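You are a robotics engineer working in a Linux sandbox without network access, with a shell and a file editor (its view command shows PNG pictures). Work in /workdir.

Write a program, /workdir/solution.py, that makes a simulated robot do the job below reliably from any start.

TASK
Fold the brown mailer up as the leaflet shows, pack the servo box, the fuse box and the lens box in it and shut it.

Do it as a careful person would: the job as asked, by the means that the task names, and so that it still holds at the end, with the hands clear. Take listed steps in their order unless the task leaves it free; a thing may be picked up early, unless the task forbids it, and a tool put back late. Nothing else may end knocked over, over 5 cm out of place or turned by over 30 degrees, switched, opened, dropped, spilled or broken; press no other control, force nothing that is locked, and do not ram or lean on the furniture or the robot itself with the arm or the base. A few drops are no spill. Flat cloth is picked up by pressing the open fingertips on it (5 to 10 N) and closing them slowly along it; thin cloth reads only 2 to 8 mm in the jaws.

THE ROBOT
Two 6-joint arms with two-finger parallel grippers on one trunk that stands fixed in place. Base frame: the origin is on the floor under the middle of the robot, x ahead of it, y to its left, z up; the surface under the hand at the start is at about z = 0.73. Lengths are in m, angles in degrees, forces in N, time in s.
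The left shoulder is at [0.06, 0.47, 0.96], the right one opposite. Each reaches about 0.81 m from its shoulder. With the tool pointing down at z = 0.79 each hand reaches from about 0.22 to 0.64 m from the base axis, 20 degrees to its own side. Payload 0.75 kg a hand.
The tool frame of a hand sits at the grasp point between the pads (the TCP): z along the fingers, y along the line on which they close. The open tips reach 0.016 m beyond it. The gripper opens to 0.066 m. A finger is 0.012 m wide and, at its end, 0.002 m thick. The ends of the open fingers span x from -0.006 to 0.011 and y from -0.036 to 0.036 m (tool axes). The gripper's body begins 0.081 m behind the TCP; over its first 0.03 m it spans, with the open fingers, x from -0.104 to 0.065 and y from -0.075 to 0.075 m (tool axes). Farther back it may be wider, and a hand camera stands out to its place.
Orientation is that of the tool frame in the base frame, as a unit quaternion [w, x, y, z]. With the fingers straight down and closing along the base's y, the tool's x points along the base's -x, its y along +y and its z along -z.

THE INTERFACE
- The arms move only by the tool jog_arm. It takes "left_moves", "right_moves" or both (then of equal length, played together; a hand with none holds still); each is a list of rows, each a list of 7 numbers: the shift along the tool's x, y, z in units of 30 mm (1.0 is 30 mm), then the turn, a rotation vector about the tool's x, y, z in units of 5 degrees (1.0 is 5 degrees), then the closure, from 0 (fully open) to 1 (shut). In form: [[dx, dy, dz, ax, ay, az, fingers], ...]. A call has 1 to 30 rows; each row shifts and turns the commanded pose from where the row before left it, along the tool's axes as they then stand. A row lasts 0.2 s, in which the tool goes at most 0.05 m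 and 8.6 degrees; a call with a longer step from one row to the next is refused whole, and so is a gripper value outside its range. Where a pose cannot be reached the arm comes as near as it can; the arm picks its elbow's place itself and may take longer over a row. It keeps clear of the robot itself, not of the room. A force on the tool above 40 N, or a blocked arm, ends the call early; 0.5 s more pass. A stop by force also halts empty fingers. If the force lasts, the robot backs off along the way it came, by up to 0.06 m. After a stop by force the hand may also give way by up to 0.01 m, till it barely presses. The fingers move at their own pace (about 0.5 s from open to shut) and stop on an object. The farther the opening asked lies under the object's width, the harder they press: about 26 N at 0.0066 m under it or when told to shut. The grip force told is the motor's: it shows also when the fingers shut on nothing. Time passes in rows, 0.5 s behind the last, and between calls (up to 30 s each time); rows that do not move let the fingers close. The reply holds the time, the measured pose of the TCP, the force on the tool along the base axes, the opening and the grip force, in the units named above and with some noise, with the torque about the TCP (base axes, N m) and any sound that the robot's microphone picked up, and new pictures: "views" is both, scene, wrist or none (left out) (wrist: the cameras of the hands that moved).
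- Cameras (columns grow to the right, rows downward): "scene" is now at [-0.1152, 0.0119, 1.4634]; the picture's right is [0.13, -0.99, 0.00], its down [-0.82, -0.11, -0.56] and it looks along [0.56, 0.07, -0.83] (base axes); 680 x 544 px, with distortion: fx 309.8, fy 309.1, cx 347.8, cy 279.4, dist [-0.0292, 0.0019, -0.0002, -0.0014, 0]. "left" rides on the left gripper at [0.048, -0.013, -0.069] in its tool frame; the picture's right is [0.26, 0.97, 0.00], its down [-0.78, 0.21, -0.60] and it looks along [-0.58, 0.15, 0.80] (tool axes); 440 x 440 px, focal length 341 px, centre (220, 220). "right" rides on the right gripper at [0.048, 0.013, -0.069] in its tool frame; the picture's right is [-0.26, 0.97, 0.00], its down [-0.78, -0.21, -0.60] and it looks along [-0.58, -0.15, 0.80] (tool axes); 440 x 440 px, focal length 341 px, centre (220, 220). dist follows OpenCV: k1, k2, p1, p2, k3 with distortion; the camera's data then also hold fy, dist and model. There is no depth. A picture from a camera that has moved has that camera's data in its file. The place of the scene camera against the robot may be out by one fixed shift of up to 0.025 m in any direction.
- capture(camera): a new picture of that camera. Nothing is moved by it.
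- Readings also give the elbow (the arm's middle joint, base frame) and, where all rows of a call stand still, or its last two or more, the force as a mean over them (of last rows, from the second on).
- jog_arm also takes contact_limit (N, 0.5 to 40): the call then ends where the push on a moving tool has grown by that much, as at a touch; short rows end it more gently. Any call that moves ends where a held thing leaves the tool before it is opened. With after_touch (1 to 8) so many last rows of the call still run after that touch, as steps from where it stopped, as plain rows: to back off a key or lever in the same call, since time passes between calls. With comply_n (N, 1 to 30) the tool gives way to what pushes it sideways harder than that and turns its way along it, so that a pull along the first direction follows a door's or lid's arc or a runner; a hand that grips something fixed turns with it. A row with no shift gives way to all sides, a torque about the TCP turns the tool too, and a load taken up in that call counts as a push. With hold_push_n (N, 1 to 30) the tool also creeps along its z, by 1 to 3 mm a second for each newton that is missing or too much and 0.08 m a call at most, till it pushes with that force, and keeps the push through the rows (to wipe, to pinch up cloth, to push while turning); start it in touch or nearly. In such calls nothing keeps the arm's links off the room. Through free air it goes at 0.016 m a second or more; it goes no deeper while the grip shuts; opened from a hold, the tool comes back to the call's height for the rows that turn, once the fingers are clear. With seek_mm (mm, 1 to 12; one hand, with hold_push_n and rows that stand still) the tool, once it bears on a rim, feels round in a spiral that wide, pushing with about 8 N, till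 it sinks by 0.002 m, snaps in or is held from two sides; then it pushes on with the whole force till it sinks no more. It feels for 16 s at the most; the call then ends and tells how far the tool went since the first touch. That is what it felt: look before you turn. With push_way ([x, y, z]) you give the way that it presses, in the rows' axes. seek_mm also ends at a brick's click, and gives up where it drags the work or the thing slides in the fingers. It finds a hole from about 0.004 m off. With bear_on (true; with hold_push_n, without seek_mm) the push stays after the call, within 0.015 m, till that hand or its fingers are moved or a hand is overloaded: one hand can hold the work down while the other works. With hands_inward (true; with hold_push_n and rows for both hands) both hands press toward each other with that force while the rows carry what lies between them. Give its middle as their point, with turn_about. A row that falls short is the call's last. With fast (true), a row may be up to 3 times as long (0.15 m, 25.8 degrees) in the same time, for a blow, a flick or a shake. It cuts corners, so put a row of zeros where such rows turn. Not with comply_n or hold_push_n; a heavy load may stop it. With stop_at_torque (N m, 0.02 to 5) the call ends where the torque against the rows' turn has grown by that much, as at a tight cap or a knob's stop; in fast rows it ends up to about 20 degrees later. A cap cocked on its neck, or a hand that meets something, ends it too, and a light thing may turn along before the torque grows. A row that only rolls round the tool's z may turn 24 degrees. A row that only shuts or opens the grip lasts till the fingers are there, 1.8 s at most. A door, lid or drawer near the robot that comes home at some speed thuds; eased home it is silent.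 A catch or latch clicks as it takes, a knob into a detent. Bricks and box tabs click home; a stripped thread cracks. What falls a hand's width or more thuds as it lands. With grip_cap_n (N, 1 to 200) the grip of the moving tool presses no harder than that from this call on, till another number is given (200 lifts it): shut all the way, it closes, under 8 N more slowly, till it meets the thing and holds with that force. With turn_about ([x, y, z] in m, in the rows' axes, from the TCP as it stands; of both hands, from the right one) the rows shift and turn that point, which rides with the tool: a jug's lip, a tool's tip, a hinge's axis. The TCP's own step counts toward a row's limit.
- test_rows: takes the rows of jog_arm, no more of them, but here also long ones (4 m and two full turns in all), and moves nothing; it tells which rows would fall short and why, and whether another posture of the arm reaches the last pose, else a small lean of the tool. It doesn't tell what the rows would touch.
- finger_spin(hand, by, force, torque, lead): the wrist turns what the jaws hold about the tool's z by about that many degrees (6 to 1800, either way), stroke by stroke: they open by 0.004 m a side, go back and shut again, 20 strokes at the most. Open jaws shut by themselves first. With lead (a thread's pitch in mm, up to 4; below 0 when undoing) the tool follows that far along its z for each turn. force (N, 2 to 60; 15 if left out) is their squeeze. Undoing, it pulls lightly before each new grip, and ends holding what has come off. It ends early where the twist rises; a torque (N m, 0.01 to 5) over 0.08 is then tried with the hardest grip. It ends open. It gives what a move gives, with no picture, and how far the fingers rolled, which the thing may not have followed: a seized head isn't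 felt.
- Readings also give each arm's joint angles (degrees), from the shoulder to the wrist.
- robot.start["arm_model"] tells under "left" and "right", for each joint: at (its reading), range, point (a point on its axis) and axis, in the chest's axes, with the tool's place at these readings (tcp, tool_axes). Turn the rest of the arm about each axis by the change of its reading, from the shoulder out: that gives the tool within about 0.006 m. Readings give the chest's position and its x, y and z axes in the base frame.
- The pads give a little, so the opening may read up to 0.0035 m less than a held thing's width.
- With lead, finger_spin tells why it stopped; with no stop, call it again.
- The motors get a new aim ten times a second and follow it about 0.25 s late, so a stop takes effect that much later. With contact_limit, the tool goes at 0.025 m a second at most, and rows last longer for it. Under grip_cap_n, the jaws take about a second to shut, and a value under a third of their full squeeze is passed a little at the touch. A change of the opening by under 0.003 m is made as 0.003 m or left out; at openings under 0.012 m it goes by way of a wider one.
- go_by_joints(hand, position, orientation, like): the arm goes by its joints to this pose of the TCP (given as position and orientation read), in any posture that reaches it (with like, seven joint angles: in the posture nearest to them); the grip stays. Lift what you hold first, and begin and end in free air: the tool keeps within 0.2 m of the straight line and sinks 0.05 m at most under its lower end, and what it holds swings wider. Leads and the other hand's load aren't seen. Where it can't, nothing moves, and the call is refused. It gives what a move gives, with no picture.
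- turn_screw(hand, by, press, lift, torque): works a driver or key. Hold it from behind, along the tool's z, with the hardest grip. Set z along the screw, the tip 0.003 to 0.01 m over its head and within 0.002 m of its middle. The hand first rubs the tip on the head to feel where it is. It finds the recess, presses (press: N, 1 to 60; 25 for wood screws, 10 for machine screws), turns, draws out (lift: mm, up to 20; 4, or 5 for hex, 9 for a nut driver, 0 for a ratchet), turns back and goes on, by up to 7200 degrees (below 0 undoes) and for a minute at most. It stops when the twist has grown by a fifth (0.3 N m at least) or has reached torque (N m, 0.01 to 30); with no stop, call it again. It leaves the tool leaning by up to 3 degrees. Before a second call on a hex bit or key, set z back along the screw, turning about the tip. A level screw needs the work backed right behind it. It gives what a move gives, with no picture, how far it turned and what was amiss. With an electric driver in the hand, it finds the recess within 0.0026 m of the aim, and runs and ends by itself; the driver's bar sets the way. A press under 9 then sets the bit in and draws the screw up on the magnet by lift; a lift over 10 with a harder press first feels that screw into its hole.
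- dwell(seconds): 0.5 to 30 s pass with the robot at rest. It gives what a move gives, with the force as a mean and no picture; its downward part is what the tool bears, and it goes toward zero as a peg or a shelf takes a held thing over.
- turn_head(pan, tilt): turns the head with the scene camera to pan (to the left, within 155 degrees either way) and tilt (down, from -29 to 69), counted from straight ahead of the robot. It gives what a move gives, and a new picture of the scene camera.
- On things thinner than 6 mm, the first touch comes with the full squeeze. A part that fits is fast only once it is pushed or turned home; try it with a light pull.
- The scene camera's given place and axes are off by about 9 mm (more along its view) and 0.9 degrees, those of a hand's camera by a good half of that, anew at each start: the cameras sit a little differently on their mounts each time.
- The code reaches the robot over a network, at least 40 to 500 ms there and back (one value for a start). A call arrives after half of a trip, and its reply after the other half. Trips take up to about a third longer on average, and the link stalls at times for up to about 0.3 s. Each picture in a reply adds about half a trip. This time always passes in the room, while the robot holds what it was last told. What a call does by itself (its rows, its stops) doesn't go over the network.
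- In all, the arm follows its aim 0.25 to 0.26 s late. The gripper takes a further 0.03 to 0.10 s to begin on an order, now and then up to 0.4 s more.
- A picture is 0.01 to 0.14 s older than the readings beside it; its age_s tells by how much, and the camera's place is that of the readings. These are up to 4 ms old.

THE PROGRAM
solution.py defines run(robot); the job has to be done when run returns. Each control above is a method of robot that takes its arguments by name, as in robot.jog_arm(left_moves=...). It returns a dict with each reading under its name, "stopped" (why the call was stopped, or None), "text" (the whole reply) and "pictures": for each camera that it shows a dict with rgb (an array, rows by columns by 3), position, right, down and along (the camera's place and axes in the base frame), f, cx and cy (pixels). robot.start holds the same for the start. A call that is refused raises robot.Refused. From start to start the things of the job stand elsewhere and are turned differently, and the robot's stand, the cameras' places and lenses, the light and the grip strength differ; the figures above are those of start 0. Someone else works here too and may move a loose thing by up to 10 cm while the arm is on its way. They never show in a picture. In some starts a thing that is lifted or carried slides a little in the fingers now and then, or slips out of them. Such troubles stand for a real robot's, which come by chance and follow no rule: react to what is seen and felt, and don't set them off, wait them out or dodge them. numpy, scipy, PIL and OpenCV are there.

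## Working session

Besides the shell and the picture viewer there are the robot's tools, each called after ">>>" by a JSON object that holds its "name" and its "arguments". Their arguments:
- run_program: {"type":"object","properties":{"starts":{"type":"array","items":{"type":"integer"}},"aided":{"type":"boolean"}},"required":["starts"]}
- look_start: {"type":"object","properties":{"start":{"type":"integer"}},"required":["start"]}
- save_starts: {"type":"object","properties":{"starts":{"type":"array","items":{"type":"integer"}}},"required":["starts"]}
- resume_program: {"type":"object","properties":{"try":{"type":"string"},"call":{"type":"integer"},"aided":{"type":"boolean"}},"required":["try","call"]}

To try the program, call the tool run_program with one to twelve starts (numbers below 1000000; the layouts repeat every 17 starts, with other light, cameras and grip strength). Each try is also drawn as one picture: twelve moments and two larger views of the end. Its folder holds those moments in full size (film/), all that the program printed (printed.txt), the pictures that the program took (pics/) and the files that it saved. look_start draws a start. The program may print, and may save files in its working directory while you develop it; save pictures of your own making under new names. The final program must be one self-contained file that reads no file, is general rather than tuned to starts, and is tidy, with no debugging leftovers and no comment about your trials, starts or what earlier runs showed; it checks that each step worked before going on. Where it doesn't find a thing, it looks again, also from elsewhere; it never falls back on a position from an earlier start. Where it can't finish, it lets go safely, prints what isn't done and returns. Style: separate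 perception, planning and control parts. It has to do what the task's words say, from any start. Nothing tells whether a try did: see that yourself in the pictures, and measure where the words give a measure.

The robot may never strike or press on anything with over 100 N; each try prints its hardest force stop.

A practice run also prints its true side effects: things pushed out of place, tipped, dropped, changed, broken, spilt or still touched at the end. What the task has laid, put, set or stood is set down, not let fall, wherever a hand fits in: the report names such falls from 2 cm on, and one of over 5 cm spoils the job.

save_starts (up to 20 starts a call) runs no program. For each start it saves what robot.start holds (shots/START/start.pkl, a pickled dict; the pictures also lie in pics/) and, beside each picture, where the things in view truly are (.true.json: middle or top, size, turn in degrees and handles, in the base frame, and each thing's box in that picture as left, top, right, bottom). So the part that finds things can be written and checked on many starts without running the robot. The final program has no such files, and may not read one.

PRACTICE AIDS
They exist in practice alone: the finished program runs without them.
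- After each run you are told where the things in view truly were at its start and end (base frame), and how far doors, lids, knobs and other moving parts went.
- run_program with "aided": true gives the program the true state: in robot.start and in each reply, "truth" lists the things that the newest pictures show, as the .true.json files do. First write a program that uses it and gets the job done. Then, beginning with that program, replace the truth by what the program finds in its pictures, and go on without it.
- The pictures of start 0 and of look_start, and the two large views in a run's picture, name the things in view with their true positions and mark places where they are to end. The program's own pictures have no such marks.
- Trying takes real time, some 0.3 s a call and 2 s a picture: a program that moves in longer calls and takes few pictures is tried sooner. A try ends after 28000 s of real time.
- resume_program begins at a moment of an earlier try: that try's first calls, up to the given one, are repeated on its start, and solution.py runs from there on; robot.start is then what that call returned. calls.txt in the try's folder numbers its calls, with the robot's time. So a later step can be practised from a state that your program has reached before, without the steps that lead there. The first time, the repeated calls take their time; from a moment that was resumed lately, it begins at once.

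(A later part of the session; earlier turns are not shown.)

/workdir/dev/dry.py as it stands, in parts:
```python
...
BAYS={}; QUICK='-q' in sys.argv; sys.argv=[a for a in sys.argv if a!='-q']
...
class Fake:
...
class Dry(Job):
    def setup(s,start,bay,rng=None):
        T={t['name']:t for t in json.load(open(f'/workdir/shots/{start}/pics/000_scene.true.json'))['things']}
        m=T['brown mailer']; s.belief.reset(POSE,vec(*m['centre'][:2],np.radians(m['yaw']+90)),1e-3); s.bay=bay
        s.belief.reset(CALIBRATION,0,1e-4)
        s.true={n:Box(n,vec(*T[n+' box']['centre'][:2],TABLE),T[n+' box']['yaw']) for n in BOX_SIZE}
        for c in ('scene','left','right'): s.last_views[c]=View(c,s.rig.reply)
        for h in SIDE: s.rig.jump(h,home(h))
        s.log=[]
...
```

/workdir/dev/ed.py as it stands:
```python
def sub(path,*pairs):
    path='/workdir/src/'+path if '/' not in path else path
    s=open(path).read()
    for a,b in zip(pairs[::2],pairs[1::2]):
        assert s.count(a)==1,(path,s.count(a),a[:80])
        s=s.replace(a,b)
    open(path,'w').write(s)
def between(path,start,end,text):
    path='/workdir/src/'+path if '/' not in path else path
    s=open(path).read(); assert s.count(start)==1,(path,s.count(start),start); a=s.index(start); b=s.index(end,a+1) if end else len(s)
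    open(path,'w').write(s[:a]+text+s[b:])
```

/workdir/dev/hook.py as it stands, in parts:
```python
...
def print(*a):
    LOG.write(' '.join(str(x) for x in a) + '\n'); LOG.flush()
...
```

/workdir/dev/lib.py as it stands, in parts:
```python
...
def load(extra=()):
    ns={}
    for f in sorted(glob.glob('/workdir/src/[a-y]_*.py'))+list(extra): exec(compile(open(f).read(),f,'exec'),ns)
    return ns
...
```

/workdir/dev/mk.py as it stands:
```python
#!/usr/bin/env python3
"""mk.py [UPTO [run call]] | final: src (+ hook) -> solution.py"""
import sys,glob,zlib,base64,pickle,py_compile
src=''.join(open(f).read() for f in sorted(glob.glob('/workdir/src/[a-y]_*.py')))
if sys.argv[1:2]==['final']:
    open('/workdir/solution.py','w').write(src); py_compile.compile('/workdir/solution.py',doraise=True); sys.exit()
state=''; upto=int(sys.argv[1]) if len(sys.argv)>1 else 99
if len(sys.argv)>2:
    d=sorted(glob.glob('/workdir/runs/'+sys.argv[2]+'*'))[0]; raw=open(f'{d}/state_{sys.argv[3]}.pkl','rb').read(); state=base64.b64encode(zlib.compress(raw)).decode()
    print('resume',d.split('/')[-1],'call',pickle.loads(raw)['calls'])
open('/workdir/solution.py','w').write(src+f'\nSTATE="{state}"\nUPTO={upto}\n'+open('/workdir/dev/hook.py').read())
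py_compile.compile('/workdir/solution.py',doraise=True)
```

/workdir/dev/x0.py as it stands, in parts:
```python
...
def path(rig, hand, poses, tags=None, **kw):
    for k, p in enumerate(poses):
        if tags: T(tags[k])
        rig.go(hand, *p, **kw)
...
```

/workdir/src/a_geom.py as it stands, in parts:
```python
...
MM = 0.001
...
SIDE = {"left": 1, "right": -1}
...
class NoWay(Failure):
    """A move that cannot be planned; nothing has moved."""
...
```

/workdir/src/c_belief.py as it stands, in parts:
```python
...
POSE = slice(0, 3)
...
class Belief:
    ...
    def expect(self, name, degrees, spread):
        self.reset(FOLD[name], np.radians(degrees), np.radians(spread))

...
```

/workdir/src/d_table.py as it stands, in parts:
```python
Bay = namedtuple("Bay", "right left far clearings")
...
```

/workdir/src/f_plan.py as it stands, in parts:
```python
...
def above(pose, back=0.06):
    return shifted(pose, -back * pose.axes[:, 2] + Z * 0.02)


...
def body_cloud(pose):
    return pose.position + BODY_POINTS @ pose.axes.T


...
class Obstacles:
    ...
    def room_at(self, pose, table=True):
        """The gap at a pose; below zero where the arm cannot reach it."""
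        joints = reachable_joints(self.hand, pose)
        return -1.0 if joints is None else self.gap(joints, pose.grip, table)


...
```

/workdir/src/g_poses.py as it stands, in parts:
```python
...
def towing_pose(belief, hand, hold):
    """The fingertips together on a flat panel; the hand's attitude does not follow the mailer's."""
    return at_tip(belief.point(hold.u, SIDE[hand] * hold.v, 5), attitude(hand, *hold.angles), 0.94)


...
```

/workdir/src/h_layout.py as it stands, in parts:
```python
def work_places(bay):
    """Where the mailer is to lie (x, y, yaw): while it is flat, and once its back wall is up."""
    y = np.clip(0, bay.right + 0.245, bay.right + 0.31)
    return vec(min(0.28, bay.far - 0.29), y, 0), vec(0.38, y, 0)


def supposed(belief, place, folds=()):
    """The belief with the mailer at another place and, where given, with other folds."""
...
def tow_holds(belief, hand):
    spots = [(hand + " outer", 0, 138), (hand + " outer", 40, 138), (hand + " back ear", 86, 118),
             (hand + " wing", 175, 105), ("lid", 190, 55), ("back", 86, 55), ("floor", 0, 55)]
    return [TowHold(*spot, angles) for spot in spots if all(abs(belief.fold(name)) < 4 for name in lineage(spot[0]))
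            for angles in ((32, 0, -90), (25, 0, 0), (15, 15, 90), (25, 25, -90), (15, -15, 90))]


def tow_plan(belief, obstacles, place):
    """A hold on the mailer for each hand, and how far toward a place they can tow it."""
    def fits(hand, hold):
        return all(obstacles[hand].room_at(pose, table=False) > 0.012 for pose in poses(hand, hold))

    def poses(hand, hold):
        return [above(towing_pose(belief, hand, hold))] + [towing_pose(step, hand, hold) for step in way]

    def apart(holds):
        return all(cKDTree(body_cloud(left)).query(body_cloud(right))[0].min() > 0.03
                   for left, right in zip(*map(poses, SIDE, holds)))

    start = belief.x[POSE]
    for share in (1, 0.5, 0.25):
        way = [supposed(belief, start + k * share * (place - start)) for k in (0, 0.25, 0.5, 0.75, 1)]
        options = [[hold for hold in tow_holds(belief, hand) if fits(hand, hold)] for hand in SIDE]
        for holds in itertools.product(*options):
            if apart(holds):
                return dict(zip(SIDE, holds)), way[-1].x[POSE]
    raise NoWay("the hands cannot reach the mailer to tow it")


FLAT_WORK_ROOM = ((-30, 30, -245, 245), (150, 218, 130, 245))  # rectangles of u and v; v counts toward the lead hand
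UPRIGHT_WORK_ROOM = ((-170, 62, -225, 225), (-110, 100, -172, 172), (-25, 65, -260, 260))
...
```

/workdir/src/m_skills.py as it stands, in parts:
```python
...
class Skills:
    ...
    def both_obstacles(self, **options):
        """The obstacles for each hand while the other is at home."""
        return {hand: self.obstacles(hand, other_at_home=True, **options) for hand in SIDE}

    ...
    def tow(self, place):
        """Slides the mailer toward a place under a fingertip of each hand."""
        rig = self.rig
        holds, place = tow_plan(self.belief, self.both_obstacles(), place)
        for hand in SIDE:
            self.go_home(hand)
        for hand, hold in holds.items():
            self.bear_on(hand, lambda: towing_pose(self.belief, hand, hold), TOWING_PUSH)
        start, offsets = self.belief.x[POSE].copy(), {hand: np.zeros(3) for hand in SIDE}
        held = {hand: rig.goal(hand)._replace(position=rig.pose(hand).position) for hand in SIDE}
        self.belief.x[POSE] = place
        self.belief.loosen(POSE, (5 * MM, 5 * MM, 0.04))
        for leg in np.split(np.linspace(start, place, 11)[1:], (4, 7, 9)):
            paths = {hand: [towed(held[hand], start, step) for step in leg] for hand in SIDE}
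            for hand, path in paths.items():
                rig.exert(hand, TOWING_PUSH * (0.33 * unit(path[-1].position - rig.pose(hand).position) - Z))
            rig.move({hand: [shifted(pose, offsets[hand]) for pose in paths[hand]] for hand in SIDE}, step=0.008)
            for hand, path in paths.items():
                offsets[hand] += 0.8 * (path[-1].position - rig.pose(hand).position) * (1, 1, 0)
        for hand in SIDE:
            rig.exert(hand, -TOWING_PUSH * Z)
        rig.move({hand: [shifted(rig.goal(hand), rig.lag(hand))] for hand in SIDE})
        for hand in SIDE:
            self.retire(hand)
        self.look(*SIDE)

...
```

```bash
cd /workdir; cat dev/lib.py dev/ed.py dev/fitlib.py; cat > /tmp/t1.py <<'E'
import sys; sys.path.insert(0,'/workdir/dev')
sys.argv=['x','-q']
from dry import *
import dry
dry.BAYS.update(pickle.load(open('/workdir/dev/bays.pkl','rb')))
for start in (0,4,7):
    r=Fake(start); j=Dry(r); j.setup(start,Bay(*dry.BAYS[start],[]))
    A,B=work_places(j.bay); j.belief.x[POSE]=A
    for n,a in {'back':70,'left inner':25,'right inner':25,'left wing':20}.items(): j.belief.expect(n,a,1)
    ob=j.both_obstacles(); b=j.belief
    way=[supposed(b,A+k*(B-A)) for k in (0,.25,.5,.75,1)]
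    print(start,A,B)
    for hand in SIDE:
        for hold in tow_holds(b,hand):
            ps=[above(towing_pose(b,hand,hold))]+[towing_pose(s,hand,hold) for s in way]
            print(hand,hold[:3],hold[3],[round(1000*ob[hand].room_at(p,table=False)) for p in ps])
    break
E
python3 /tmp/t1.py
```

```text
import glob,pickle,sys,time,json
def load(extra=()):
    ns={}
    for f in sorted(glob.glob('/workdir/src/[a-y]_*.py'))+list(extra): exec(compile(open(f).read(),f,'exec'),ns)
    return ns
globals().update({k:v for k,v in load().items() if not k.startswith('__')})
np.set_printoptions(precision=3,suppress=True,linewidth=200)
def solve(hand,pose,near=None):
    s=SIDE[hand]
    if near is None:
        near=np.radians([-s*55,0,90,0,60,0]); q=inverse_kinematics(hand,pose.position,pose.axes,near)
        if q is None: return None
        if q[4]<0: q=q+[0,0,0,np.pi,0,np.pi]; q[4]*=-1
        q[3]=wrap(q[3]); q[5]=wrap(q[5]); return q
    return inverse_kinematics(hand,pose.position,pose.axes,near)
def mk(x=0.385,y=0.0,yaw=0,**f):
    b=Belief(); b.x[:3]=x,y,np.radians(yaw)
    for n,a in f.items():
        for m in HINGES:
            if ''.join(w[0] for w in m.split())==n: b.x[FOLD[m]]=np.radians(a)
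    return b
def gaps(b,pose,folds=None,touch=(),other=None,tipfree=0.0):
    fr=b.frames(folds); F=finger_cloud(pose); B=body_cloud(pose); tipp=pose.position+pose.axes@TIP
    Fs=F[(tipp-F)@pose.axes[:,2]>=tipfree-1e-9][::3]; out={}
    for n in PANELS:
        out[n]=panel_gap(fr,n,B if n in touch else np.vstack([B,Fs]))
    out['table']=B[:,2].min()-TABLE
    out['plate']=np.hypot(np.maximum(B[:,0]-0.18,0),np.maximum(B[:,2]-0.83,0)).min()
    if other is not None: out['hand']=cKDTree(np.vstack([body_cloud(other),finger_cloud(other)[::8]])).query(np.vstack([B,F[::8]]),distance_upper_bound=0.06)[0].min()
    return out
def worst(g,n=3): return ' '.join(f'{k}={1000*v:.0f}' for k,v in sorted(g.items(),key=lambda kv:kv[1])[:n])
def sub(path,*pairs):
    path='/workdir/src/'+path if '/' not in path else path
    s=open(path).read()
    for a,b in zip(pairs[::2],pairs[1::2]):
        assert s.count(a)==1,(path,s.count(a),a[:80])
        s=s.replace(a,b)
    open(path,'w').write(s)
def between(path,start,end,text):
    path='/workdir/src/'+path if '/' not in path else path
    s=open(path).read(); assert s.count(start)==1,(path,s.count(start),start); a=s.index(start); b=s.index(end,a+1) if end else len(s)
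    open(path,'w').write(s[:a]+text+s[b:])
import sys; sys.path.insert(0,'/workdir/dev')
from lib import *
TRUE_NAME = {'front': 'front wall', 'back': 'back wall', 'lid': 'lid', 'tuck': 'tuck flap'}
for _s in SIDE:
    TRUE_NAME.update({_s + ' front ear': _s + ' front ear', _s + ' back ear': _s + ' back ear', _s + ' wing': _s + ' lid wing',
                      _s + ' outer': _s + ' outer wall', _s + ' top': _s + ' wall top', _s + ' inner': _s + ' inner wall'})
def short(n): return ''.join(w[0] for w in n.split())
def captures(r):
    d=sorted(glob.glob(f'/workdir/runs/{r}*'))[0]; E=[e for e in pickle.load(open(d+'/log.pkl','rb')) if e['name'] in('capture','turn_head')]
    files=sorted((f for f in glob.glob(d+'/pics/*.png') if not f.split('/')[-1].startswith('000_')),key=lambda f:int(f.split('/')[-1].split('_')[0]))
    files=files[-len(E)-(r[:3]=='078'):]
    for e,f in zip(E,files): e['file']=f; assert f.endswith(list(e['reply']['pictures'])[0]+'.png'),(f,e['n'])
    return {e['n']:e for e in E}
def view_of(e):
    c=list(e['reply']['pictures'])[0]; e['reply']['pictures'][c]['rgb']=cv2.imread(e['file'])[:,:,::-1]; return View(c,e['reply'])
def belief_of(e):
    b=Belief(); b.x=e['x'].copy(); b.cov=e['cov'].copy()
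    if b.spread(FOOT['left'])[0]<1e-4: b.jitter=1.6*b.jitter
    return b
def true_belief(e):
    b=Belief(); b.x=e['x'].copy(); b.cov=e['cov'].copy(); T=e['truth']
    for n,t in TRUE_NAME.items():
        if t in T: b.reset(FOLD[n],np.radians(T[t]['now']),1e-4)
    m=T['brown mailer']; b.reset(POSE,vec(*m['centre'][:2],np.radians(m['yaw']+90)),1e-4); return b
def overlay(b,v,scale=1.5,crop=None):
    e=visible_edges(b,v); im=cv2.resize(v.rgb,None,fx=scale,fy=scale,interpolation=cv2.INTER_CUBIC)
    m=cv2.resize(robot_mask(b,v),None,fx=scale,fy=scale)>0; im[m]=im[m]*0.7+vec(0,0,40)
    for p,o in zip(e.pixels,e.outline):
        a,c=((p[[0,-1]]+0.5)*scale-0.5)*16
        cv2.line(im,tuple(a.astype(int)),tuple(c.astype(int)),(255,0,0) if o else (0,255,0),1,cv2.LINE_AA,4)
    if v.name=='scene':
        c=(b.camera(v).project(b.point(30,0,60))*scale).astype(int); h=330; im=np.pad(im,((h,h),(h,h),(0,0)))[c[1]:c[1]+2*h,c[0]:c[0]+2*h]
    return im
def save(ims,cols=3,path='/tmp/m.png'):
    ims=list(ims)+[np.zeros_like(ims[0])]*(-len(ims)%cols)
    cv2.imwrite(path,np.vstack([np.hstack(ims[i:i+cols]) for i in range(0,len(ims),cols)])[:,:,::-1])
def true_pose(T):
    m=T['brown mailer']; src=[vec(0,0)]; dst=[vec(*m['centre'][:2])]
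    piv={'front wall':(-56.5,0),'back wall':(56.5,0),'left outer wall':(0,93),'right outer wall':(0,-93)}
    if abs(T.get('back wall',{}).get('now',0))<1: piv.update({'left inner wall':(0,159),'right inner wall':(0,-159),'left wall top':(0,152.3),'right wall top':(0,-152.3),'lid':(115.8,0),'tuck flap':(225.5,0)})
    for n,p in piv.items():
        if n in T: src.append(vec(*p)*MM); dst.append(vec(*T[n]['pivot'][:2]))
    src,dst=np.array(src),np.array(dst); a,c=src-src.mean(0),dst-dst.mean(0); y0=np.radians(m['yaw']+90)
    yaw=np.arctan2((a[:,0]*c[:,1]-a[:,1]*c[:,0]).sum()+0.004*np.sin(y0),(a*c).sum()+0.004*np.cos(y0))
    return vec(*(dst.mean(0)-turn(Z,yaw)[:2,:2]@src.mean(0)),yaw)
class Still:
    Refused=Exception
    def __init__(s,reply): s.start=reply
def job_at(run,n):
    """A Job with the belief and readings of call n, and the bay and boxes of the checkpoint before."""
    d=sorted(glob.glob(f'/workdir/runs/{run}*'))[0]; L=pickle.load(open(d+'/log.pkl','rb')); e=next(e for e in L if e['n']==n)
    k=max(k for k in (int(f.split('_')[-1][:-4]) for f in glob.glob(d+'/state_*.pkl')) if k<=n); s=pickle.load(open(f'{d}/state_{k}.pkl','rb'))
    j=Job(Still(e['reply'])); j.belief.__dict__.update(s['belief']); j.belief.x=e['x'].copy()
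    c=next((c for c in L if c['n']>=n and c['cov'] is not None),None)
    if c: j.belief.cov=c['cov'].copy(); j.belief.x=c['x'].copy()
    j.bay=Bay(*s['bay']); j.boxes={k:Box(*b) for k,b in s['boxes'].items()}
    for c,v in s['views'].items(): j.last_views[c]=View.__new__(View); j.last_views[c].__dict__.update(v,rgb=np.zeros(v['rgb'],np.uint8))
    for h in SIDE: j.rig.resync(h,1-j.rig.opening(h)/FULL_OPENING)
    return j
0 [0.28  0.017 0.   ] [0.38  0.017 0.   ]
left ('left outer', 0, 138) (32, 0, -90) [40, 10, 10, 1, -1, 1]
left ('left outer', 0, 138) (25, 0, 0) [40, 12, 12, 1, -1, -1]
left ('left outer', 0, 138) (15, 15, 90) [28, 11, 0, -1, -1, -1]
left ('left outer', 0, 138) (25, 25, -90) [17, 1, 0, -1, 0, 24]
left ('left outer', 0, 138) (15, -15, 90) [39, -1000, -1000, 3, -1, -1]
left ('left outer', 40, 138) (32, 0, -90) [39, 10, -1, 0, 8, 29]
left ('left outer', 40, 138) (25, 0, 0) [38, 10, -1, -1, 0, 22]
left ('left outer', 40, 138) (15, 15, 90) [15, -1, -1, -1, 11, 14]
left ('left outer', 40, 138) (25, 25, -90) [30, -1, -1, 15, 27, 38]
left ('left outer', 40, 138) (15, -15, 90) [43, -1000, -1, -1, -1, -1]
left ('floor', 0, 55) (32, 0, -90) [16, 0, -1, -1, -1, -1]
left ('floor', 0, 55) (25, 0, 0) [27, -1, -1, -1, -1, -1]
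left ('floor', 0, 55) (15, 15, 90) [-1, -1, -1, -1, -1, -1]
left ('floor', 0, 55) (25, 25, -90) [-1, -1, -1, -1, -1, -1]
left ('floor', 0, 55) (15, -15, 90) [39, 0, 7, -1, -1, -1]
right ('right outer', 0, 138) (32, 0, -90) [46, 10, 10, 1, 0, -1]
right ('right outer', 0, 138) (25, 0, 0) [40, 12, 12, 1, -1, -1]
right ('right outer', 0, 138) (15, 15, 90) [24, 11, 7, -1, -1, -1]
right ('right outer', 0, 138) (25, 25, -90) [25, 8, 0, -1, -1, 22]
right ('right outer', 0, 138) (15, -15, 90) [39, 0, 11, 3, -1, -1]
right ('right outer', 40, 138) (32, 0, -90) [39, 10, -1, 0, -1, 13]
right ('right outer', 40, 138) (25, 0, 0) [39, 10, -1, -1, -1, 11]
right ('right outer', 40, 138) (15, 15, 90) [12, -1, -1, -1, 8, 7]
right ('right outer', 40, 138) (25, 25, -90) [27, -1, -1, 12, 24, 25]
right ('right outer', 40, 138) (15, -15, 90) [50, 9, -1, -1, -1, -1]
right ('floor', 0, 55) (32, 0, -90) [32, 6, 0, -1, -1, -1]
right ('floor', 0, 55) (25, 0, 0) [31, -1, -1, -1, -1, -1]
right ('floor', 0, 55) (15, 15, 90) [-1, 0, -1, -1, -1, -1]
right ('floor', 0, 55) (25, 25, -90) [1, -1, -1, -1, -1, 0]
right ('floor', 0, 55) (15, -15, 90) [39, 0, 14, -1, -1, -1]
```

```bash
cd /workdir; cat > /tmp/e.py <<'E'
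import sys; sys.path.insert(0,'/workdir/dev')
from ed import *
between('h_layout.py','def tow_plan','FLAT_WORK_ROOM','''def tow_plan(belief, obstacles_with, place):
    """A hold on the mailer for each hand, and how far toward a place they can tow it."""
    def poses(hand, hold):
        return [above(towing_pose(belief, hand, hold))] + [towing_pose(step, hand, hold) for step in way]

    def fits(hand, hold):
        return all(around[hand].room_at(pose, table=False) > 7 * MM
                   for around, pose in zip(obstacles[:1] + obstacles, poses(hand, hold)))

    def apart(holds):
        return all(cKDTree(body_cloud(left)).query(body_cloud(right))[0].min() > 0.03
                   for left, right in zip(*map(poses, SIDE, holds)))

    start = belief.x[POSE]
    for share in (1, 0.5, 0.25):
        way = [supposed(belief, start + k * share * (place - start)) for k in (0, 0.25, 0.5, 0.75, 1)]
        obstacles = [obstacles_with(belief=step) for step in way]
        options = [[hold for hold in tow_holds(belief, hand) if fits(hand, hold)] for hand in SIDE]
        for holds in itertools.product(*options):
            if apart(holds):
                return dict(zip(SIDE, holds)), way[-1].x[POSE]
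    raise NoWay("the hands cannot reach the mailer to tow it")


''')
sub('m_skills.py','tow_plan(self.belief, self.both_obstacles(), place)','tow_plan(self.belief, self.both_obstacles, place)')
sub('h_layout.py','spots = [(hand + " outer", 0, 138), (hand + " outer", 40, 138),','spots = [(hand + " outer", 0, 135), (hand + " outer", 40, 135), (hand + " outer", 0, 122),')
E
python3 /tmp/e.py; (timeout 500 python3 dev/dry.py -q 6 0 1 2 3 4 5 6 7 8 | grep -v While | uniq | cut -c1-150 > /tmp/d1.txt &  timeout 500 python3 dev/dry.py -q 6 9 10 11 12 13 14 15 16 | grep -v While | uniq | cut -c1-150 > /tmp/d2.txt; wait); grep -v PARK /tmp/d1.txt /tmp/d2.txt -h
```

```text
start 0 [-0.228  0.402  0.655] left
  calls 249 sim 632s cpu 11s
start 1 [-0.328  0.302  0.605] left
  calls 250 sim 627s cpu 11s
start 2 [-0.328  0.302  0.605] left
  calls 257 sim 641s cpu 12s
start 3 [-0.278  0.352  0.605] left
  calls 241 sim 628s cpu 12s
start 4 [-0.278  0.352  0.655] left
  calls 236 sim 595s cpu 10s
start 5 [-0.278  0.352  0.655] left
  calls 236 sim 604s cpu 10s
start 6 [-0.278  0.352  0.655] left
  calls 236 sim 597s cpu 9s
start 7 [-0.378  0.252  0.655] right
  calls 238 sim 613s cpu 10s
start 8 [-0.228  0.402  0.555] left
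  calls 238 sim 607s cpu 10s
start 9 [-0.278  0.352  0.605] left
  calls 249 sim 640s cpu 11s
start 10 [-0.328  0.302  0.605] left
  calls 247 sim 625s cpu 11s
start 11 [-0.178  0.452  0.605] left
  calls 238 sim 610s cpu 9s
start 12 [-0.328  0.302  0.605] left
  calls 237 sim 604s cpu 10s
start 13 [-0.328  0.302  0.605] left
  calls 237 sim 605s cpu 9s
start 14 [-0.228  0.402  0.655] left
  calls 236 sim 599s cpu 9s
start 15 [-0.228  0.402  0.555] left
  calls 238 sim 615s cpu 9s
start 16 [-0.328  0.302  0.605] left
  calls 250 sim 635s cpu 11s
```

```bash
cd /workdir; python3 dev/mk.py; wc -l solution.py
```

```text
2594 solution.py
```

>>> {"name": "run_program", "arguments": {"starts": [0,4,7,8], "aided": true}}

```text
start 0: the program ran to its end; ended at 888 s after 382 calls; force stops 1, the hardest at 40 N; side effects: mailer right side is still touched; mailer right roll is still touched; picture: runs/079_start0/film.png
truly, at the start (base frame, m): brown mailer middle [0.343, 0.106, 0.731], turned -91.0 degrees; servo box middle [0.516, -0.097, 0.739], turned -16.0 degrees; brown mailer inside top [0.347, 0.106, 0.733], turned -91.0 degrees; fuse box middle [0.496, 0.279, 0.739], turned 172.0 degrees; lens box middle [0.447, 0.362, 0.739], turned -115.0 degrees; brown mailer left inner wall middle [0.345, 0.294, 0.731], turned to 0.0 degrees (shut 90.0, open 0.0); brown mailer left wall top middle [0.345, 0.262, 0.731], turned to 0.0 degrees (shut 90.0, open 0.0); brown mailer left outer wall middle [0.344, 0.229, 0.731], turned to -0.0 degrees (shut 90.0, open 0.0); brown mailer left back ear middle [0.429, 0.22, 0.731], turned to 0.0 degrees (shut 90.0, open 0.0); brown mailer left front ear middle [0.26, 0.222, 0.731], turned to -0.0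 degrees (shut 90.0, open 0.0); brown mailer left lid wing middle [0.515, 0.207, 0.731], turned to 0.0 degrees (shut 90.0, open 0.0); measuring glass middle [0.405, 0.48, 0.763], turned -70.0 degrees; brown mailer back wall middle [0.429, 0.105, 0.731], turned to -0.0 degrees (shut 90.0, open 0.0); brown mailer right front ear middle [0.256, -0.008, 0.731], turned to -0.0 degrees (shut 90.0, open 0.0); brown mailer right outer wall middle [0.341, -0.017, 0.731], turned to -0.0 degrees (shut 90.0, open 0.0); brown mailer right wall top middle [0.34, -0.05, 0.731], turned to 0.0 degrees (shut 90.0, open 0.0)
truly, at the end (base frame, m): brown mailer middle [0.384, 0.015, 0.732], turned -90.0 degrees; servo box middle [0.532, -0.123, 0.739], turned -90.0 degrees; brown mailer inside top [0.388, 0.015, 0.733], turned -90.0 degrees; lens box middle [0.447, 0.362, 0.739], turned -115.0 degrees; brown mailer right wall top middle [0.385, -0.141, 0.731], turned to 0.9 degrees (shut 90.0, open 0.0); brown mailer right inner wall middle [0.385, -0.17, 0.745], turned to 26.1 degrees (shut 90.0, open 0.0); brown mailer right outer wall middle [0.385, -0.108, 0.731], turned to -0.1 degrees (shut 90.0, open 0.0); brown mailer right back ear middle [0.454, -0.099, 0.757], turned to 0.3 degrees (shut 90.0, open 0.0); brown mailer left front ear middle [0.298, 0.129, 0.732], turned to 0.3 degrees (shut 90.0, open 0.0); brown mailer right front ear middle [0.3, -0.101, 0.732], turned to 0.9 degrees (shut 90.0, open 0.0); brown mailer left inner wall middle [0.382, 0.201, 0.742], turned to 19.0 degrees (shut 90.0, open 0.0); brown mailer left wall top middle [0.383, 0.171, 0.732], turned to 0.4 degrees (shut 90.0, open 0.0); brown mailer left outer wall middle [0.383, 0.138, 0.732],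 turned to 0.6 degrees (shut 90.0, open 0.0); brown mailer right lid wing middle [0.494, -0.088, 0.833], turned to 0.5 degrees (shut 90.0, open 0.0); brown mailer back wall middle [0.454, 0.015, 0.758], turned to 62.3 degrees (shut 90.0, open 0.0); brown mailer left back ear middle [0.453, 0.13, 0.756], turned to 0.1 degrees (shut 90.0, open 0.0)
truly, parts that move: brown mailer left inner wall turns from 90 (shut) to 0 (open) degrees: 0 at the start, 0 to 44.5 on the way, 19 at the end; brown mailer left wall top turns from 90 (shut) to 0 (open) degrees: 0 at the start, -5 to 5.8 on the way, 0.4 at the end; brown mailer left outer wall turns from 90 (shut) to 0 (open) degrees: -0 at the start, -1.6 to 0.6 on the way, 0.6 at the end; brown mailer left back ear turns from 90 (shut) to 0 (open) degrees: 0 at the start, 0 to 0.2 on the way, 0.1 at the end; brown mailer left front ear turns from 90 (shut) to 0 (open) degrees: -0 at the start, -0 to 0.3 on the way, 0.3 at the end; brown mailer left lid wing turns from 90 (shut) to 0 (open) degrees: 0 at the start, -10.1 to 49.3 on the way, 6 at the end; brown mailer back wall turns from 90 (shut) to 0 (open) degrees: -0 at the start, -0.1 to 132.1 on the way, 62.3 at the end; brown mailer right front ear turns from 90 (shut) to 0 (open) degrees: -0 at the start, -0 to 2.3 on the way, 0.9 at the end
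STOPPED in raise the front wall: fold the front part

start 4: the program ran to its end; ended at 1216 s after 555 calls; force stops 1, the hardest at 40 N; side effects: none; picture: runs/079_start4/film.png
truly, at the start (base frame, m): brown mailer middle [0.306, 0.06, 0.731], turned -89.0 degrees; servo box middle [0.438, -0.231, 0.739], turned -18.0 degrees; brown mailer inside top [0.31, 0.06, 0.733], turned -89.0 degrees; fuse box middle [0.296, 0.344, 0.739], turned -11.0 degrees; lens box middle [0.403, 0.298, 0.739], turned 87.0 degrees; brown mailer right outer wall middle [0.307, -0.063, 0.731], turned to -0.0 degrees (shut 90.0, open 0.0); brown mailer right wall top middle [0.307, -0.096, 0.731], turned to 0.0 degrees (shut 90.0, open 0.0); brown mailer right back ear middle [0.392, -0.054, 0.731], turned to 0.0 degrees (shut 90.0, open 0.0); brown mailer right inner wall middle [0.308, -0.129, 0.731], turned to 0.0 degrees (shut 90.0, open 0.0); brown mailer left back ear middle [0.39, 0.175, 0.731], turned to 0.0 degrees (shut 90.0, open 0.0); brown mailer right front ear middle [0.222, -0.056, 0.731], turned to -0.0 degrees (shut 90.0, open 0.0); brown mailer left inner wall middle [0.304, 0.248, 0.731], turned to 0.0 degrees (shut 90.0, open 0.0); brown mailer left wall top middle [0.305, 0.215, 0.731], turned to 0.0 degrees (shut 90.0, open 0.0); brown mailer right lid wing middle [0.478, -0.043, 0.731], turned to 0.0 degrees (shut 90.0, open 0.0); brown mailer back wall middle [0.392, 0.06, 0.731], turned to -0.0 degrees (shut 90.0, open 0.0); brown mailer left outer wall middle [0.305, 0.183, 0.731], turned to -0.0 degrees (shut 90.0, open 0.0)
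truly, at the end (base frame, m): brown mailer middle [0.366, -0.028, 0.731], turned -77.0 degrees; servo box middle [0.48, -0.232, 0.739], turned -94.0 degrees; brown mailer inside top [0.37, -0.027, 0.733], turned -77.0 degrees; fuse box middle [0.296, 0.344, 0.739], turned -11.0 degrees; lens box middle [0.304, 0.284, 0.739], turned 94.0 degrees; hopper cover middle [0.3, 0.495, 0.742], turned -90.0 degrees; measuring glass middle [0.405, 0.43, 0.763], turned -70.0 degrees; clamp knob middle [0.28, 0.615, 0.741], turned -90.0 degrees; brown mailer right inner wall middle [0.408, -0.21, 0.741], turned to 17.8 degrees (shut 90.0, open 0.0); swing arm middle [0.359, 0.612, 0.741], turned -96.0 degrees; glass cradle middle [0.51, 0.435, 0.742], turned -90.0 degrees; brown mailer right wall top middle [0.401, -0.18, 0.732], turned to 0.5 degrees (shut 90.0, open 0.0); brown mailer right front ear middle [0.349, -0.125, 0.764], turned to 86.9 degrees (shut 90.0, open 0.0); brown mailer left wall top middle [0.337, 0.098, 0.781], turned to 47.9 degrees (shut 90.0, open 0.0); brown mailer right outer wall middle [0.393, -0.148, 0.732], turned to 0.4 degrees (shut 90.0, open 0.0); brown mailer left lid wing middle [0.425, 0.092, 0.843], turned to 5.5 degrees (shut 90.0, open 0.0)
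truly, parts that move: brown mailer right outer wall turns from 90 (shut) to 0 (open) degrees: -0 at the start, -1.1 to 13.4 on the way, 0.4 at the end; brown mailer right wall top turns from 90 (shut) to 0 (open) degrees: 0 at the start, -4.3 to 4.7 on the way, 0.5 at the end; brown mailer right back ear turns from 90 (shut) to 0 (open) degrees: 0 at the start, 0 to 148.4 on the way, 83.5 at the end; brown mailer right inner wall turns from 90 (shut) to 0 (open) degrees: 0 at the start, 0 to 46.6 on the way, 17.8 at the end; brown mailer left back ear turns from 90 (shut) to 0 (open) degrees: 0 at the start, 0 to 146.7 on the way, 87.7 at the end; brown mailer right front ear turns from 90 (shut) to 0 (open) degrees: -0 at the start, -0 to 155.3 on the way, 86.9 at the end; brown mailer left inner wall turns from 90 (shut) to 0 (open) degrees: 0 at the start, 0 to 119.1 on the way, 43.9 at the end; brown mailer left wall top turns from 90 (shut) to 0 (open) degrees: 0 at the start, -4.2 to 81.5 on the way, 47.9 at the end
STOPPED in fold and lock the side walls: lock the left wall

start 7: the program ran to its end; ended at 1409 s after 584 calls; force stops 2, the hardest at 40 N; side effects: none; picture: runs/079_start7/film.png
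truly, at the start (base frame, m): brown mailer middle [0.347, -0.014, 0.731], turned -53.0 degrees; servo box middle [0.503, -0.252, 0.739], turned 179.0 degrees; brown mailer inside top [0.35, -0.012, 0.733], turned -53.0 degrees; fuse box middle [0.31, 0.279, 0.739], turned 149.0 degrees; lens box middle [0.314, 0.212, 0.739], turned -167.0 degrees; brown mailer left back ear middle [0.346, 0.129, 0.731], turned to 0.0 degrees (shut 90.0, open 0.0); brown mailer left wall top middle [0.254, 0.111, 0.731], turned to 0.0 degrees (shut 90.0, open 0.0); brown mailer left outer wall middle [0.273, 0.085, 0.731], turned to -0.0 degrees (shut 90.0, open 0.0); brown mailer left inner wall middle [0.234, 0.137, 0.731], turned to 0.0 degrees (shut 90.0, open 0.0); brown mailer left lid wing middle [0.422, 0.172, 0.731], turned to 0.0 degrees (shut 90.0, open 0.0); brown mailer front wall middle [0.278, -0.065, 0.731], turned to 0.0 degrees (shut 90.0, open 0.0); brown mailer back wall middle [0.416, 0.038, 0.731], turned to -0.0 degrees (shut 90.0, open 0.0); measuring glass middle [0.405, 0.33, 0.763], turned -70.0 degrees; brown mailer left front ear middle [0.21, 0.027, 0.731], turned to -0.0 degrees (shut 90.0, open 0.0); brown mailer lid middle [0.483, 0.088, 0.731], turned to -0.0 degrees (shut 90.0, open 0.0); brown mailer right front ear middle [0.348, -0.157, 0.731], turned to -0.0 degrees (shut 90.0, open 0.0)
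truly, at the end (base frame, m): brown mailer middle [0.408, 0.002, 0.731], turned -94.0 degrees; servo box middle [0.522, -0.245, 0.739], turned -90.0 degrees; brown mailer inside top [0.412, 0.002, 0.733], turned -94.0 degrees; fuse box middle [0.31, 0.279, 0.739], turned 149.0 degrees; lens box middle [0.314, 0.212, 0.739], turned -167.0 degrees; hopper cover middle [0.3, 0.395, 0.742], turned -90.0 degrees; clamp knob middle [0.28, 0.515, 0.741], turned -90.0 degrees; measuring glass middle [0.405, 0.33, 0.763], turned -70.0 degrees; swing arm middle [0.359, 0.512, 0.741], turned -96.0 degrees; stand base middle [0.49, 0.505, 0.741], turned -90.0 degrees; glass cradle middle [0.51, 0.335, 0.742], turned -90.0 degrees; brown mailer left inner wall middle [0.421, 0.188, 0.742], turned to 20.3 degrees (shut 90.0, open 0.0); brown mailer right inner wall middle [0.4, -0.113, 0.812], turned to 28.2 degrees (shut 90.0, open 0.0); brown mailer right wall top middle [0.399, -0.126, 0.783], turned to 34.4 degrees (shut 90.0, open 0.0); stopper rod middle [0.408, 0.69, 0.806], turned -90.0 degrees; brown mailer left front ear middle [0.363, 0.119, 0.761], turned to 19.5 degrees (shut 90.0, open 0.0)
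truly, parts that move: brown mailer left back ear turns from 90 (shut) to 0 (open) degrees: 0 at the start, 0 to 140.8 on the way, 77.9 at the end; brown mailer left wall top turns from 90 (shut) to 0 (open) degrees: 0 at the start, -4.5 to 5.5 on the way, 0.6 at the end; brown mailer left outer wall turns from 90 (shut) to 0 (open) degrees: -0 at the start, -1.4 to 3.9 on the way, 0.2 at the end; brown mailer left inner wall turns from 90 (shut) to 0 (open) degrees: 0 at the start, 0 to 49.9 on the way, 20.3 at the end; brown mailer left lid wing turns from 90 (shut) to 0 (open) degrees: 0 at the start, -3.3 to 0.9 on the way, -0.9 at the end; brown mailer front wall turns from 90 (shut) to 0 (open) degrees: 0 at the start, 0 to 134.6 on the way, 79.6 at the end; brown mailer back wall turns from 90 (shut) to 0 (open) degrees: -0 at the start, -0.1 to 92.4 on the way, 74.6 at the end; brown mailer left front ear turns from 90 (shut) to 0 (open) degrees: -0 at the start, -0.6 to 55.6 on the way, 19.5 at the end
STOPPED in fold and lock the side walls: lock the right wall

start 8: the program ran to its end; ended at 474 s after 241 calls; force stops 0; side effects: none; picture: runs/079_start8/film.png
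truly, at the start (base frame, m): brown mailer middle [0.274, 0.084, 0.731], turned -102.0 degrees; servo box middle [0.353, -0.118, 0.739], turned 12.0 degrees; brown mailer inside top [0.278, 0.083, 0.733], turned -102.0 degrees; fuse box middle [0.417, 0.324, 0.739], turned -114.0 degrees; lens box middle [0.312, 0.39, 0.739], turned 62.0 degrees; brown mailer right outer wall middle [0.25, -0.037, 0.731], turned to -0.0 degrees (shut 90.0, open 0.0); brown mailer right back ear middle [0.334, -0.046, 0.731], turned to 0.0 degrees (shut 90.0, open 0.0); brown mailer back wall middle [0.359, 0.066, 0.731], turned to -0.0 degrees (shut 90.0, open 0.0); brown mailer right wall top middle [0.243, -0.069, 0.731], turned to 0.0 degrees (shut 90.0, open 0.0); brown mailer right inner wall middle [0.236, -0.101, 0.731], turned to 0.0 degrees (shut 90.0, open 0.0); brown mailer right lid wing middle [0.421, -0.053, 0.731], turned to 0.0 degrees (shut 90.0, open 0.0); brown mailer lid middle [0.441, 0.049, 0.731], turned to -0.0 degrees (shut 90.0, open 0.0); brown mailer left outer wall middle [0.299, 0.204, 0.731], turned to -0.0 degrees (shut 90.0, open 0.0); brown mailer left back ear middle [0.381, 0.179, 0.731], turned to 0.0 degrees (shut 90.0, open 0.0); measuring glass middle [0.305, 0.48, 0.763], turned -70.0 degrees; brown mailer left front ear middle [0.215, 0.213, 0.731], turned to -0.0 degrees (shut 90.0, open 0.0)
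truly, at the end (base frame, m): brown mailer middle [0.263, 0.02, 0.732], turned -92.0 degrees; servo box middle [0.485, -0.197, 0.739], turned -180.0 degrees; brown mailer inside top [0.267, 0.02, 0.733], turned -92.0 degrees; fuse box middle [0.417, 0.324, 0.739], turned -114.0 degrees; lens box middle [0.312, 0.39, 0.739], turned 62.0 degrees; measuring glass middle [0.305, 0.48, 0.763], turned -70.0 degrees; glass cradle middle [0.41, 0.485, 0.742], turned -90.0 degrees; brown mailer left inner wall middle [0.27, 0.206, 0.741], turned to 19.7 degrees (shut 90.0, open 0.0); brown mailer right inner wall middle [0.255, -0.166, 0.741], turned to 20.0 degrees (shut 90.0, open 0.0); brown mailer left wall top middle [0.269, 0.176, 0.732], turned to -0.1 degrees (shut 90.0, open 0.0); brown mailer left outer wall middle [0.268, 0.143, 0.732], turned to 0.0 degrees (shut 90.0, open 0.0); brown mailer right wall top middle [0.256, -0.136, 0.732], turned to -0.0 degrees (shut 90.0, open 0.0); swing arm middle [0.259, 0.662, 0.741], turned -96.0 degrees; stand base middle [0.39, 0.655, 0.741], turned -90.0 degrees; brown mailer left back ear middle [0.352, 0.131, 0.732], turned to 0.3 degrees (shut 90.0, open 0.0); brown mailer right outer wall middle [0.258, -0.103, 0.732], turned to -0.0 degrees (shut 90.0, open 0.0)
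truly, parts that move: brown mailer right outer wall turns from 90 (shut) to 0 (open) degrees: -0 at the start, -1.6 to -0 on the way, -0 at the end; brown mailer right back ear turns from 90 (shut) to 0 (open) degrees: 0 at the start, 0 to 0 on the way, 0 at the end; brown mailer back wall turns from 90 (shut) to 0 (open) degrees: -0 at the start, -0.1 to -0 on the way, -0 at the end; brown mailer right wall top turns from 90 (shut) to 0 (open) degrees: 0 at the start, -4.8 to 7.6 on the way, -0 at the end; brown mailer right inner wall turns from 90 (shut) to 0 (open) degrees: 0 at the start, 0 to 47.2 on the way, 20 at the end; brown mailer right lid wing turns from 90 (shut) to 0 (open) degrees: 0 at the start, 0 to 0.1 on the way, 0.1 at the end; brown mailer lid turns from 90 (shut) to 0 (open) degrees: -0 at the start, -0 to 0.1 on the way, 0 at the end; brown mailer left outer wall turns from 90 (shut) to 0 (open) degrees: -0 at the start, -1.1 to 0.2 on the way, 0 at the end
STOPPED in raise the back wall: could not fold the back part
```

```bash
cd /workdir; W=200 dev/S 079_start0 079_start4 079_start7 079_start8
```

```text
--- 079_start0
== 0 t=0 STEP find the mailer and calibrate the arms M343,106,-1 
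== 3 t=4 calibrate the arms M343,106,-1 
== 42 t=90 STEP lay the blank out within reach M343,106,-1 
== 42 t=90 tow the blank M343,106,-1 
== 54 t=114 move the boxes out of the way M343,106,-1 
== 68 t=150 move the boxes out of the way M343,106,-1 
== 108 t=234 tow the blank M292,21,0 
== 166 t=375 STEP lift the edges of the side walls M287,15,0 
== 166 t=375 fold the right inner part M287,15,0 
== 194 t=438 fold the left inner part M288,20,0 ri=27
== 222 t=509 STEP raise the back wall M290,15,0 li=19 ri=27
== 222 t=509 fold the back part M290,15,0 li=19 ri=27
== 222 t=509 fold the left wing part M290,15,0 li=19 ri=27
== 272 t=622 fold the back part M281,15,2 b=41 lw=6 li=19 ri=26
== 284 t=675 STEP raise the front wall M281,15,2 b=76 lw=6 ri=26
== 288 t=688 fold the front part M281,15,2 b=76 ri=26
== 288 t=688 tow the mailer M281,15,2 b=76 ri=26
While trying to fold the front part: a move was cut short (stopped in row 6 (left hand): the force on the tool passed its limit at 40 N (the readings are from after the stop); the commanded pose is no
== 346 t=808 fold the front part M385,15,0 li=19 ri=26
== 382 t=886 fold the front part M384,15,0 b=62 li=19 ri=26
RESULT STOPPED in raise the front wall: fold the front part t=886 cpu=86 M384,15,0 b=62 li=19 ri=26
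--- 079_start4
== 0 t=0 STEP find the mailer and calibrate the arms M306,60,1 
== 3 t=4 calibrate the arms M306,60,1 
== 42 t=75 STEP lay the blank out within reach M306,60,1 
== 42 t=75 tow the blank M306,60,1 
== 104 t=188 STEP lift the edges of the side walls M280,2,0 
== 104 t=188 fold the right inner part M280,2,0 
== 131 t=241 fold the left inner part M278,6,1 ri=20
== 159 t=301 STEP raise the back wall M280,3,1 li=20 ri=20
== 159 t=301 fold the back part M280,3,1 li=20 ri=20
== 159 t=301 fold the left wing part M280,3,1 li=20 ri=20
== 207 t=395 fold the back part M267,7,4 b=35 lw=6 ri=18
== 219 t=444 STEP raise the front wall M267,7,4 b=75 lw=6 ri=18
== 235 t=487 move the boxes out of the way M266,5,4 b=74 lw=6 li=20 ri=18
== 248 t=513 fold the front part M266,5,4 b=74 ri=18
== 248 t=513 tow the mailer M266,5,4 b=74 ri=18
== 319 t=638 STEP turn the ears in M388,-4,-2 f=77 b=69 ri=18
== 319 t=638 fold the left back ear part M388,-4,-2 f=77 b=69 ri=18
== 331 t=679 fold the left front ear part M387,-4,-2 f=77 b=61 lbe=87 lw=6 li=20 ri=18
== 343 t=722 fold the right back ear part M387,-4,-2 f=64 b=61 lfe=88 lbe=87 lw=6 ri=18
== 345 t=734 tow the mailer M386,-4,-2 f=64 b=61 lfe=88 lbe=87 lw=6 li=20
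== 392 t=826 fold the right front ear part M374,2,0 f=64 b=60 lfe=88 lbe=87 lw=6 li=20 rbe=88
== 405 t=872 STEP fold and lock the side walls M374,3,0 f=62 b=60 lfe=88 lbe=87 lw=6 li=20 rfe=92 rbe=88
== 405 t=872 lock the left wall M374,3,0 f=62 b=60 lfe=88 lbe=87 lw=6 li=20 rfe=92 rbe=88
== 481 t=1026 lock the left wall M364,-28,13 f=78 b=79 lt=44 li=68 rfe=88 rbe=84 ri=18
While trying to lock the left wall: a move was cut short (stopped in row 5 (left hand): the force on the tool passed its limit at 40 N (the readings are from after the stop); the commanded pose is now
== 555 t=1216 lock the left wall M366,-28,13 f=78 lw=6 lt=48 rfe=87 ri=18
RESULT STOPPED in fold and lock the side walls: lock the left wall t=1216 cpu=256 M366,-28,13 f=78 lw=6 lt=48 rfe=87 ri=18
--- 079_start7
== 0 t=0 STEP find the mailer and calibrate the arms M347,-14,37 
== 3 t=4 calibrate the arms M347,-14,37 
== 44 t=88 STEP lay the blank out within reach M347,-14,37 
== 44 t=88 tow the blank M347,-14,37 
== 56 t=108 move the boxes out of the way M347,-14,37 
== 94 t=179 tow the blank M298,-66,11 
== 148 t=303 STEP lift the edges of the side walls M283,-71,2 
== 148 t=303 fold the left inner part M283,-71,2 
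== 174 t=356 fold the right inner part M286,-75,3 li=22
== 202 t=423 STEP raise the back wall M292,-67,2 ri=20
== 202 t=423 fold the back part M292,-67,2 ri=20
== 202 t=423 fold the right wing part M292,-67,2 ri=20
== 252 t=534 fold the back part M276,-71,0 b=35 li=21 rw=5
== 264 t=587 STEP raise the front wall M276,-71,0 b=75 li=21 rw=5
== 271 t=606 fold the front part M276,-70,0 b=74 li=21 rw=5 ri=19
== 271 t=606 tow the mailer M276,-70,0 b=74 li=21 rw=5 ri=19
== 332 t=718 fold the front part M373,-71,-1 b=70 li=21 ri=19
== 369 t=792 STEP turn the ears in M378,-70,0 f=80 b=70 li=21
== 369 t=792 fold the right back ear part M378,-70,0 f=80 b=70 li=21
== 381 t=836 fold the right front ear part M377,-70,0 f=80 b=61 li=20 rbe=85 rw=5 ri=19
== 393 t=879 fold the left back ear part M376,-70,-1 f=67 b=61 li=20 rfe=88 rbe=85 rw=5
== 416 t=953 fold the left back ear part M369,-70,2 f=67 b=75 lbe=26 rfe=87 rbe=85 rw=5 ri=19
== 428 t=1007 fold the left front ear part M371,-70,2 f=67 b=62 lbe=84 li=20 rfe=87 rbe=85 rw=5 ri=19
== 440 t=1064 STEP fold and lock the side walls M382,-80,0 f=80 b=62 lfe=29 lbe=84 rfe=87 rbe=85 rw=5 ri=19
== 440 t=1064 lock the right wall M382,-80,0 f=80 b=62 lfe=29 lbe=84 rfe=87 rbe=85 rw=5 ri=19
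While trying to lock the right wall: a move was cut short (stopped in row 4 (right hand): the force on the tool passed its limit at 40 N (the readings are from after the stop); the commanded pose is n
== 506 t=1209 lock the right wall M397,-8,-2 f=80 lfe=29 li=20 rt=33 ri=23
While trying to lock the right wall: a move was cut short (stopped in row 5 (right hand): the force on the tool passed its limit at 40 N (the readings are from after the stop); the commanded pose is n
== 584 t=1408 lock the right wall M408,2,-4 f=80 lfe=20 li=20 rt=34 ri=28
RESULT STOPPED in fold and lock the side walls: lock the right wall t=1408 cpu=273 M408,2,-4 f=80 lfe=20 li=20 rt=34 ri=28
--- 079_start8
== 0 t=0 STEP find the mailer and calibrate the arms M274,84,-12 
== 3 t=4 calibrate the arms M274,84,-12 
== 43 t=76 STEP lay the blank out within reach M274,84,-12 
== 43 t=76 tow the blank M274,84,-12 
== 55 t=94 move the boxes out of the way M274,84,-12 
While trying to tow the blank: a move was cut short (out of reach).
== 124 t=247 STEP lift the edges of the side walls M264,20,-1 
== 124 t=247 fold the right inner part M264,20,-1 
== 152 t=301 fold the left inner part M264,26,-1 ri=20
== 180 t=360 STEP raise the back wall M264,23,-1 li=20
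== 180 t=360 fold the back part M264,23,-1 li=20
== 180 t=360 fold the left wing part M264,23,-1 li=20
While trying to fold the back part: a move was cut short (out of reach).
== 219 t=436 fold the back part M263,20,-2 li=20 ri=20
While trying to fold the back part: a move was cut short (out of reach).
== 230 t=455 fold the back part M263,20,-2 li=20 ri=20
While trying to fold the back part: a move was cut short (out of reach).
RESULT STOPPED in raise the back wall: could not fold the back part t=474 cpu=52 M263,20,-2 li=20 ri=20
```

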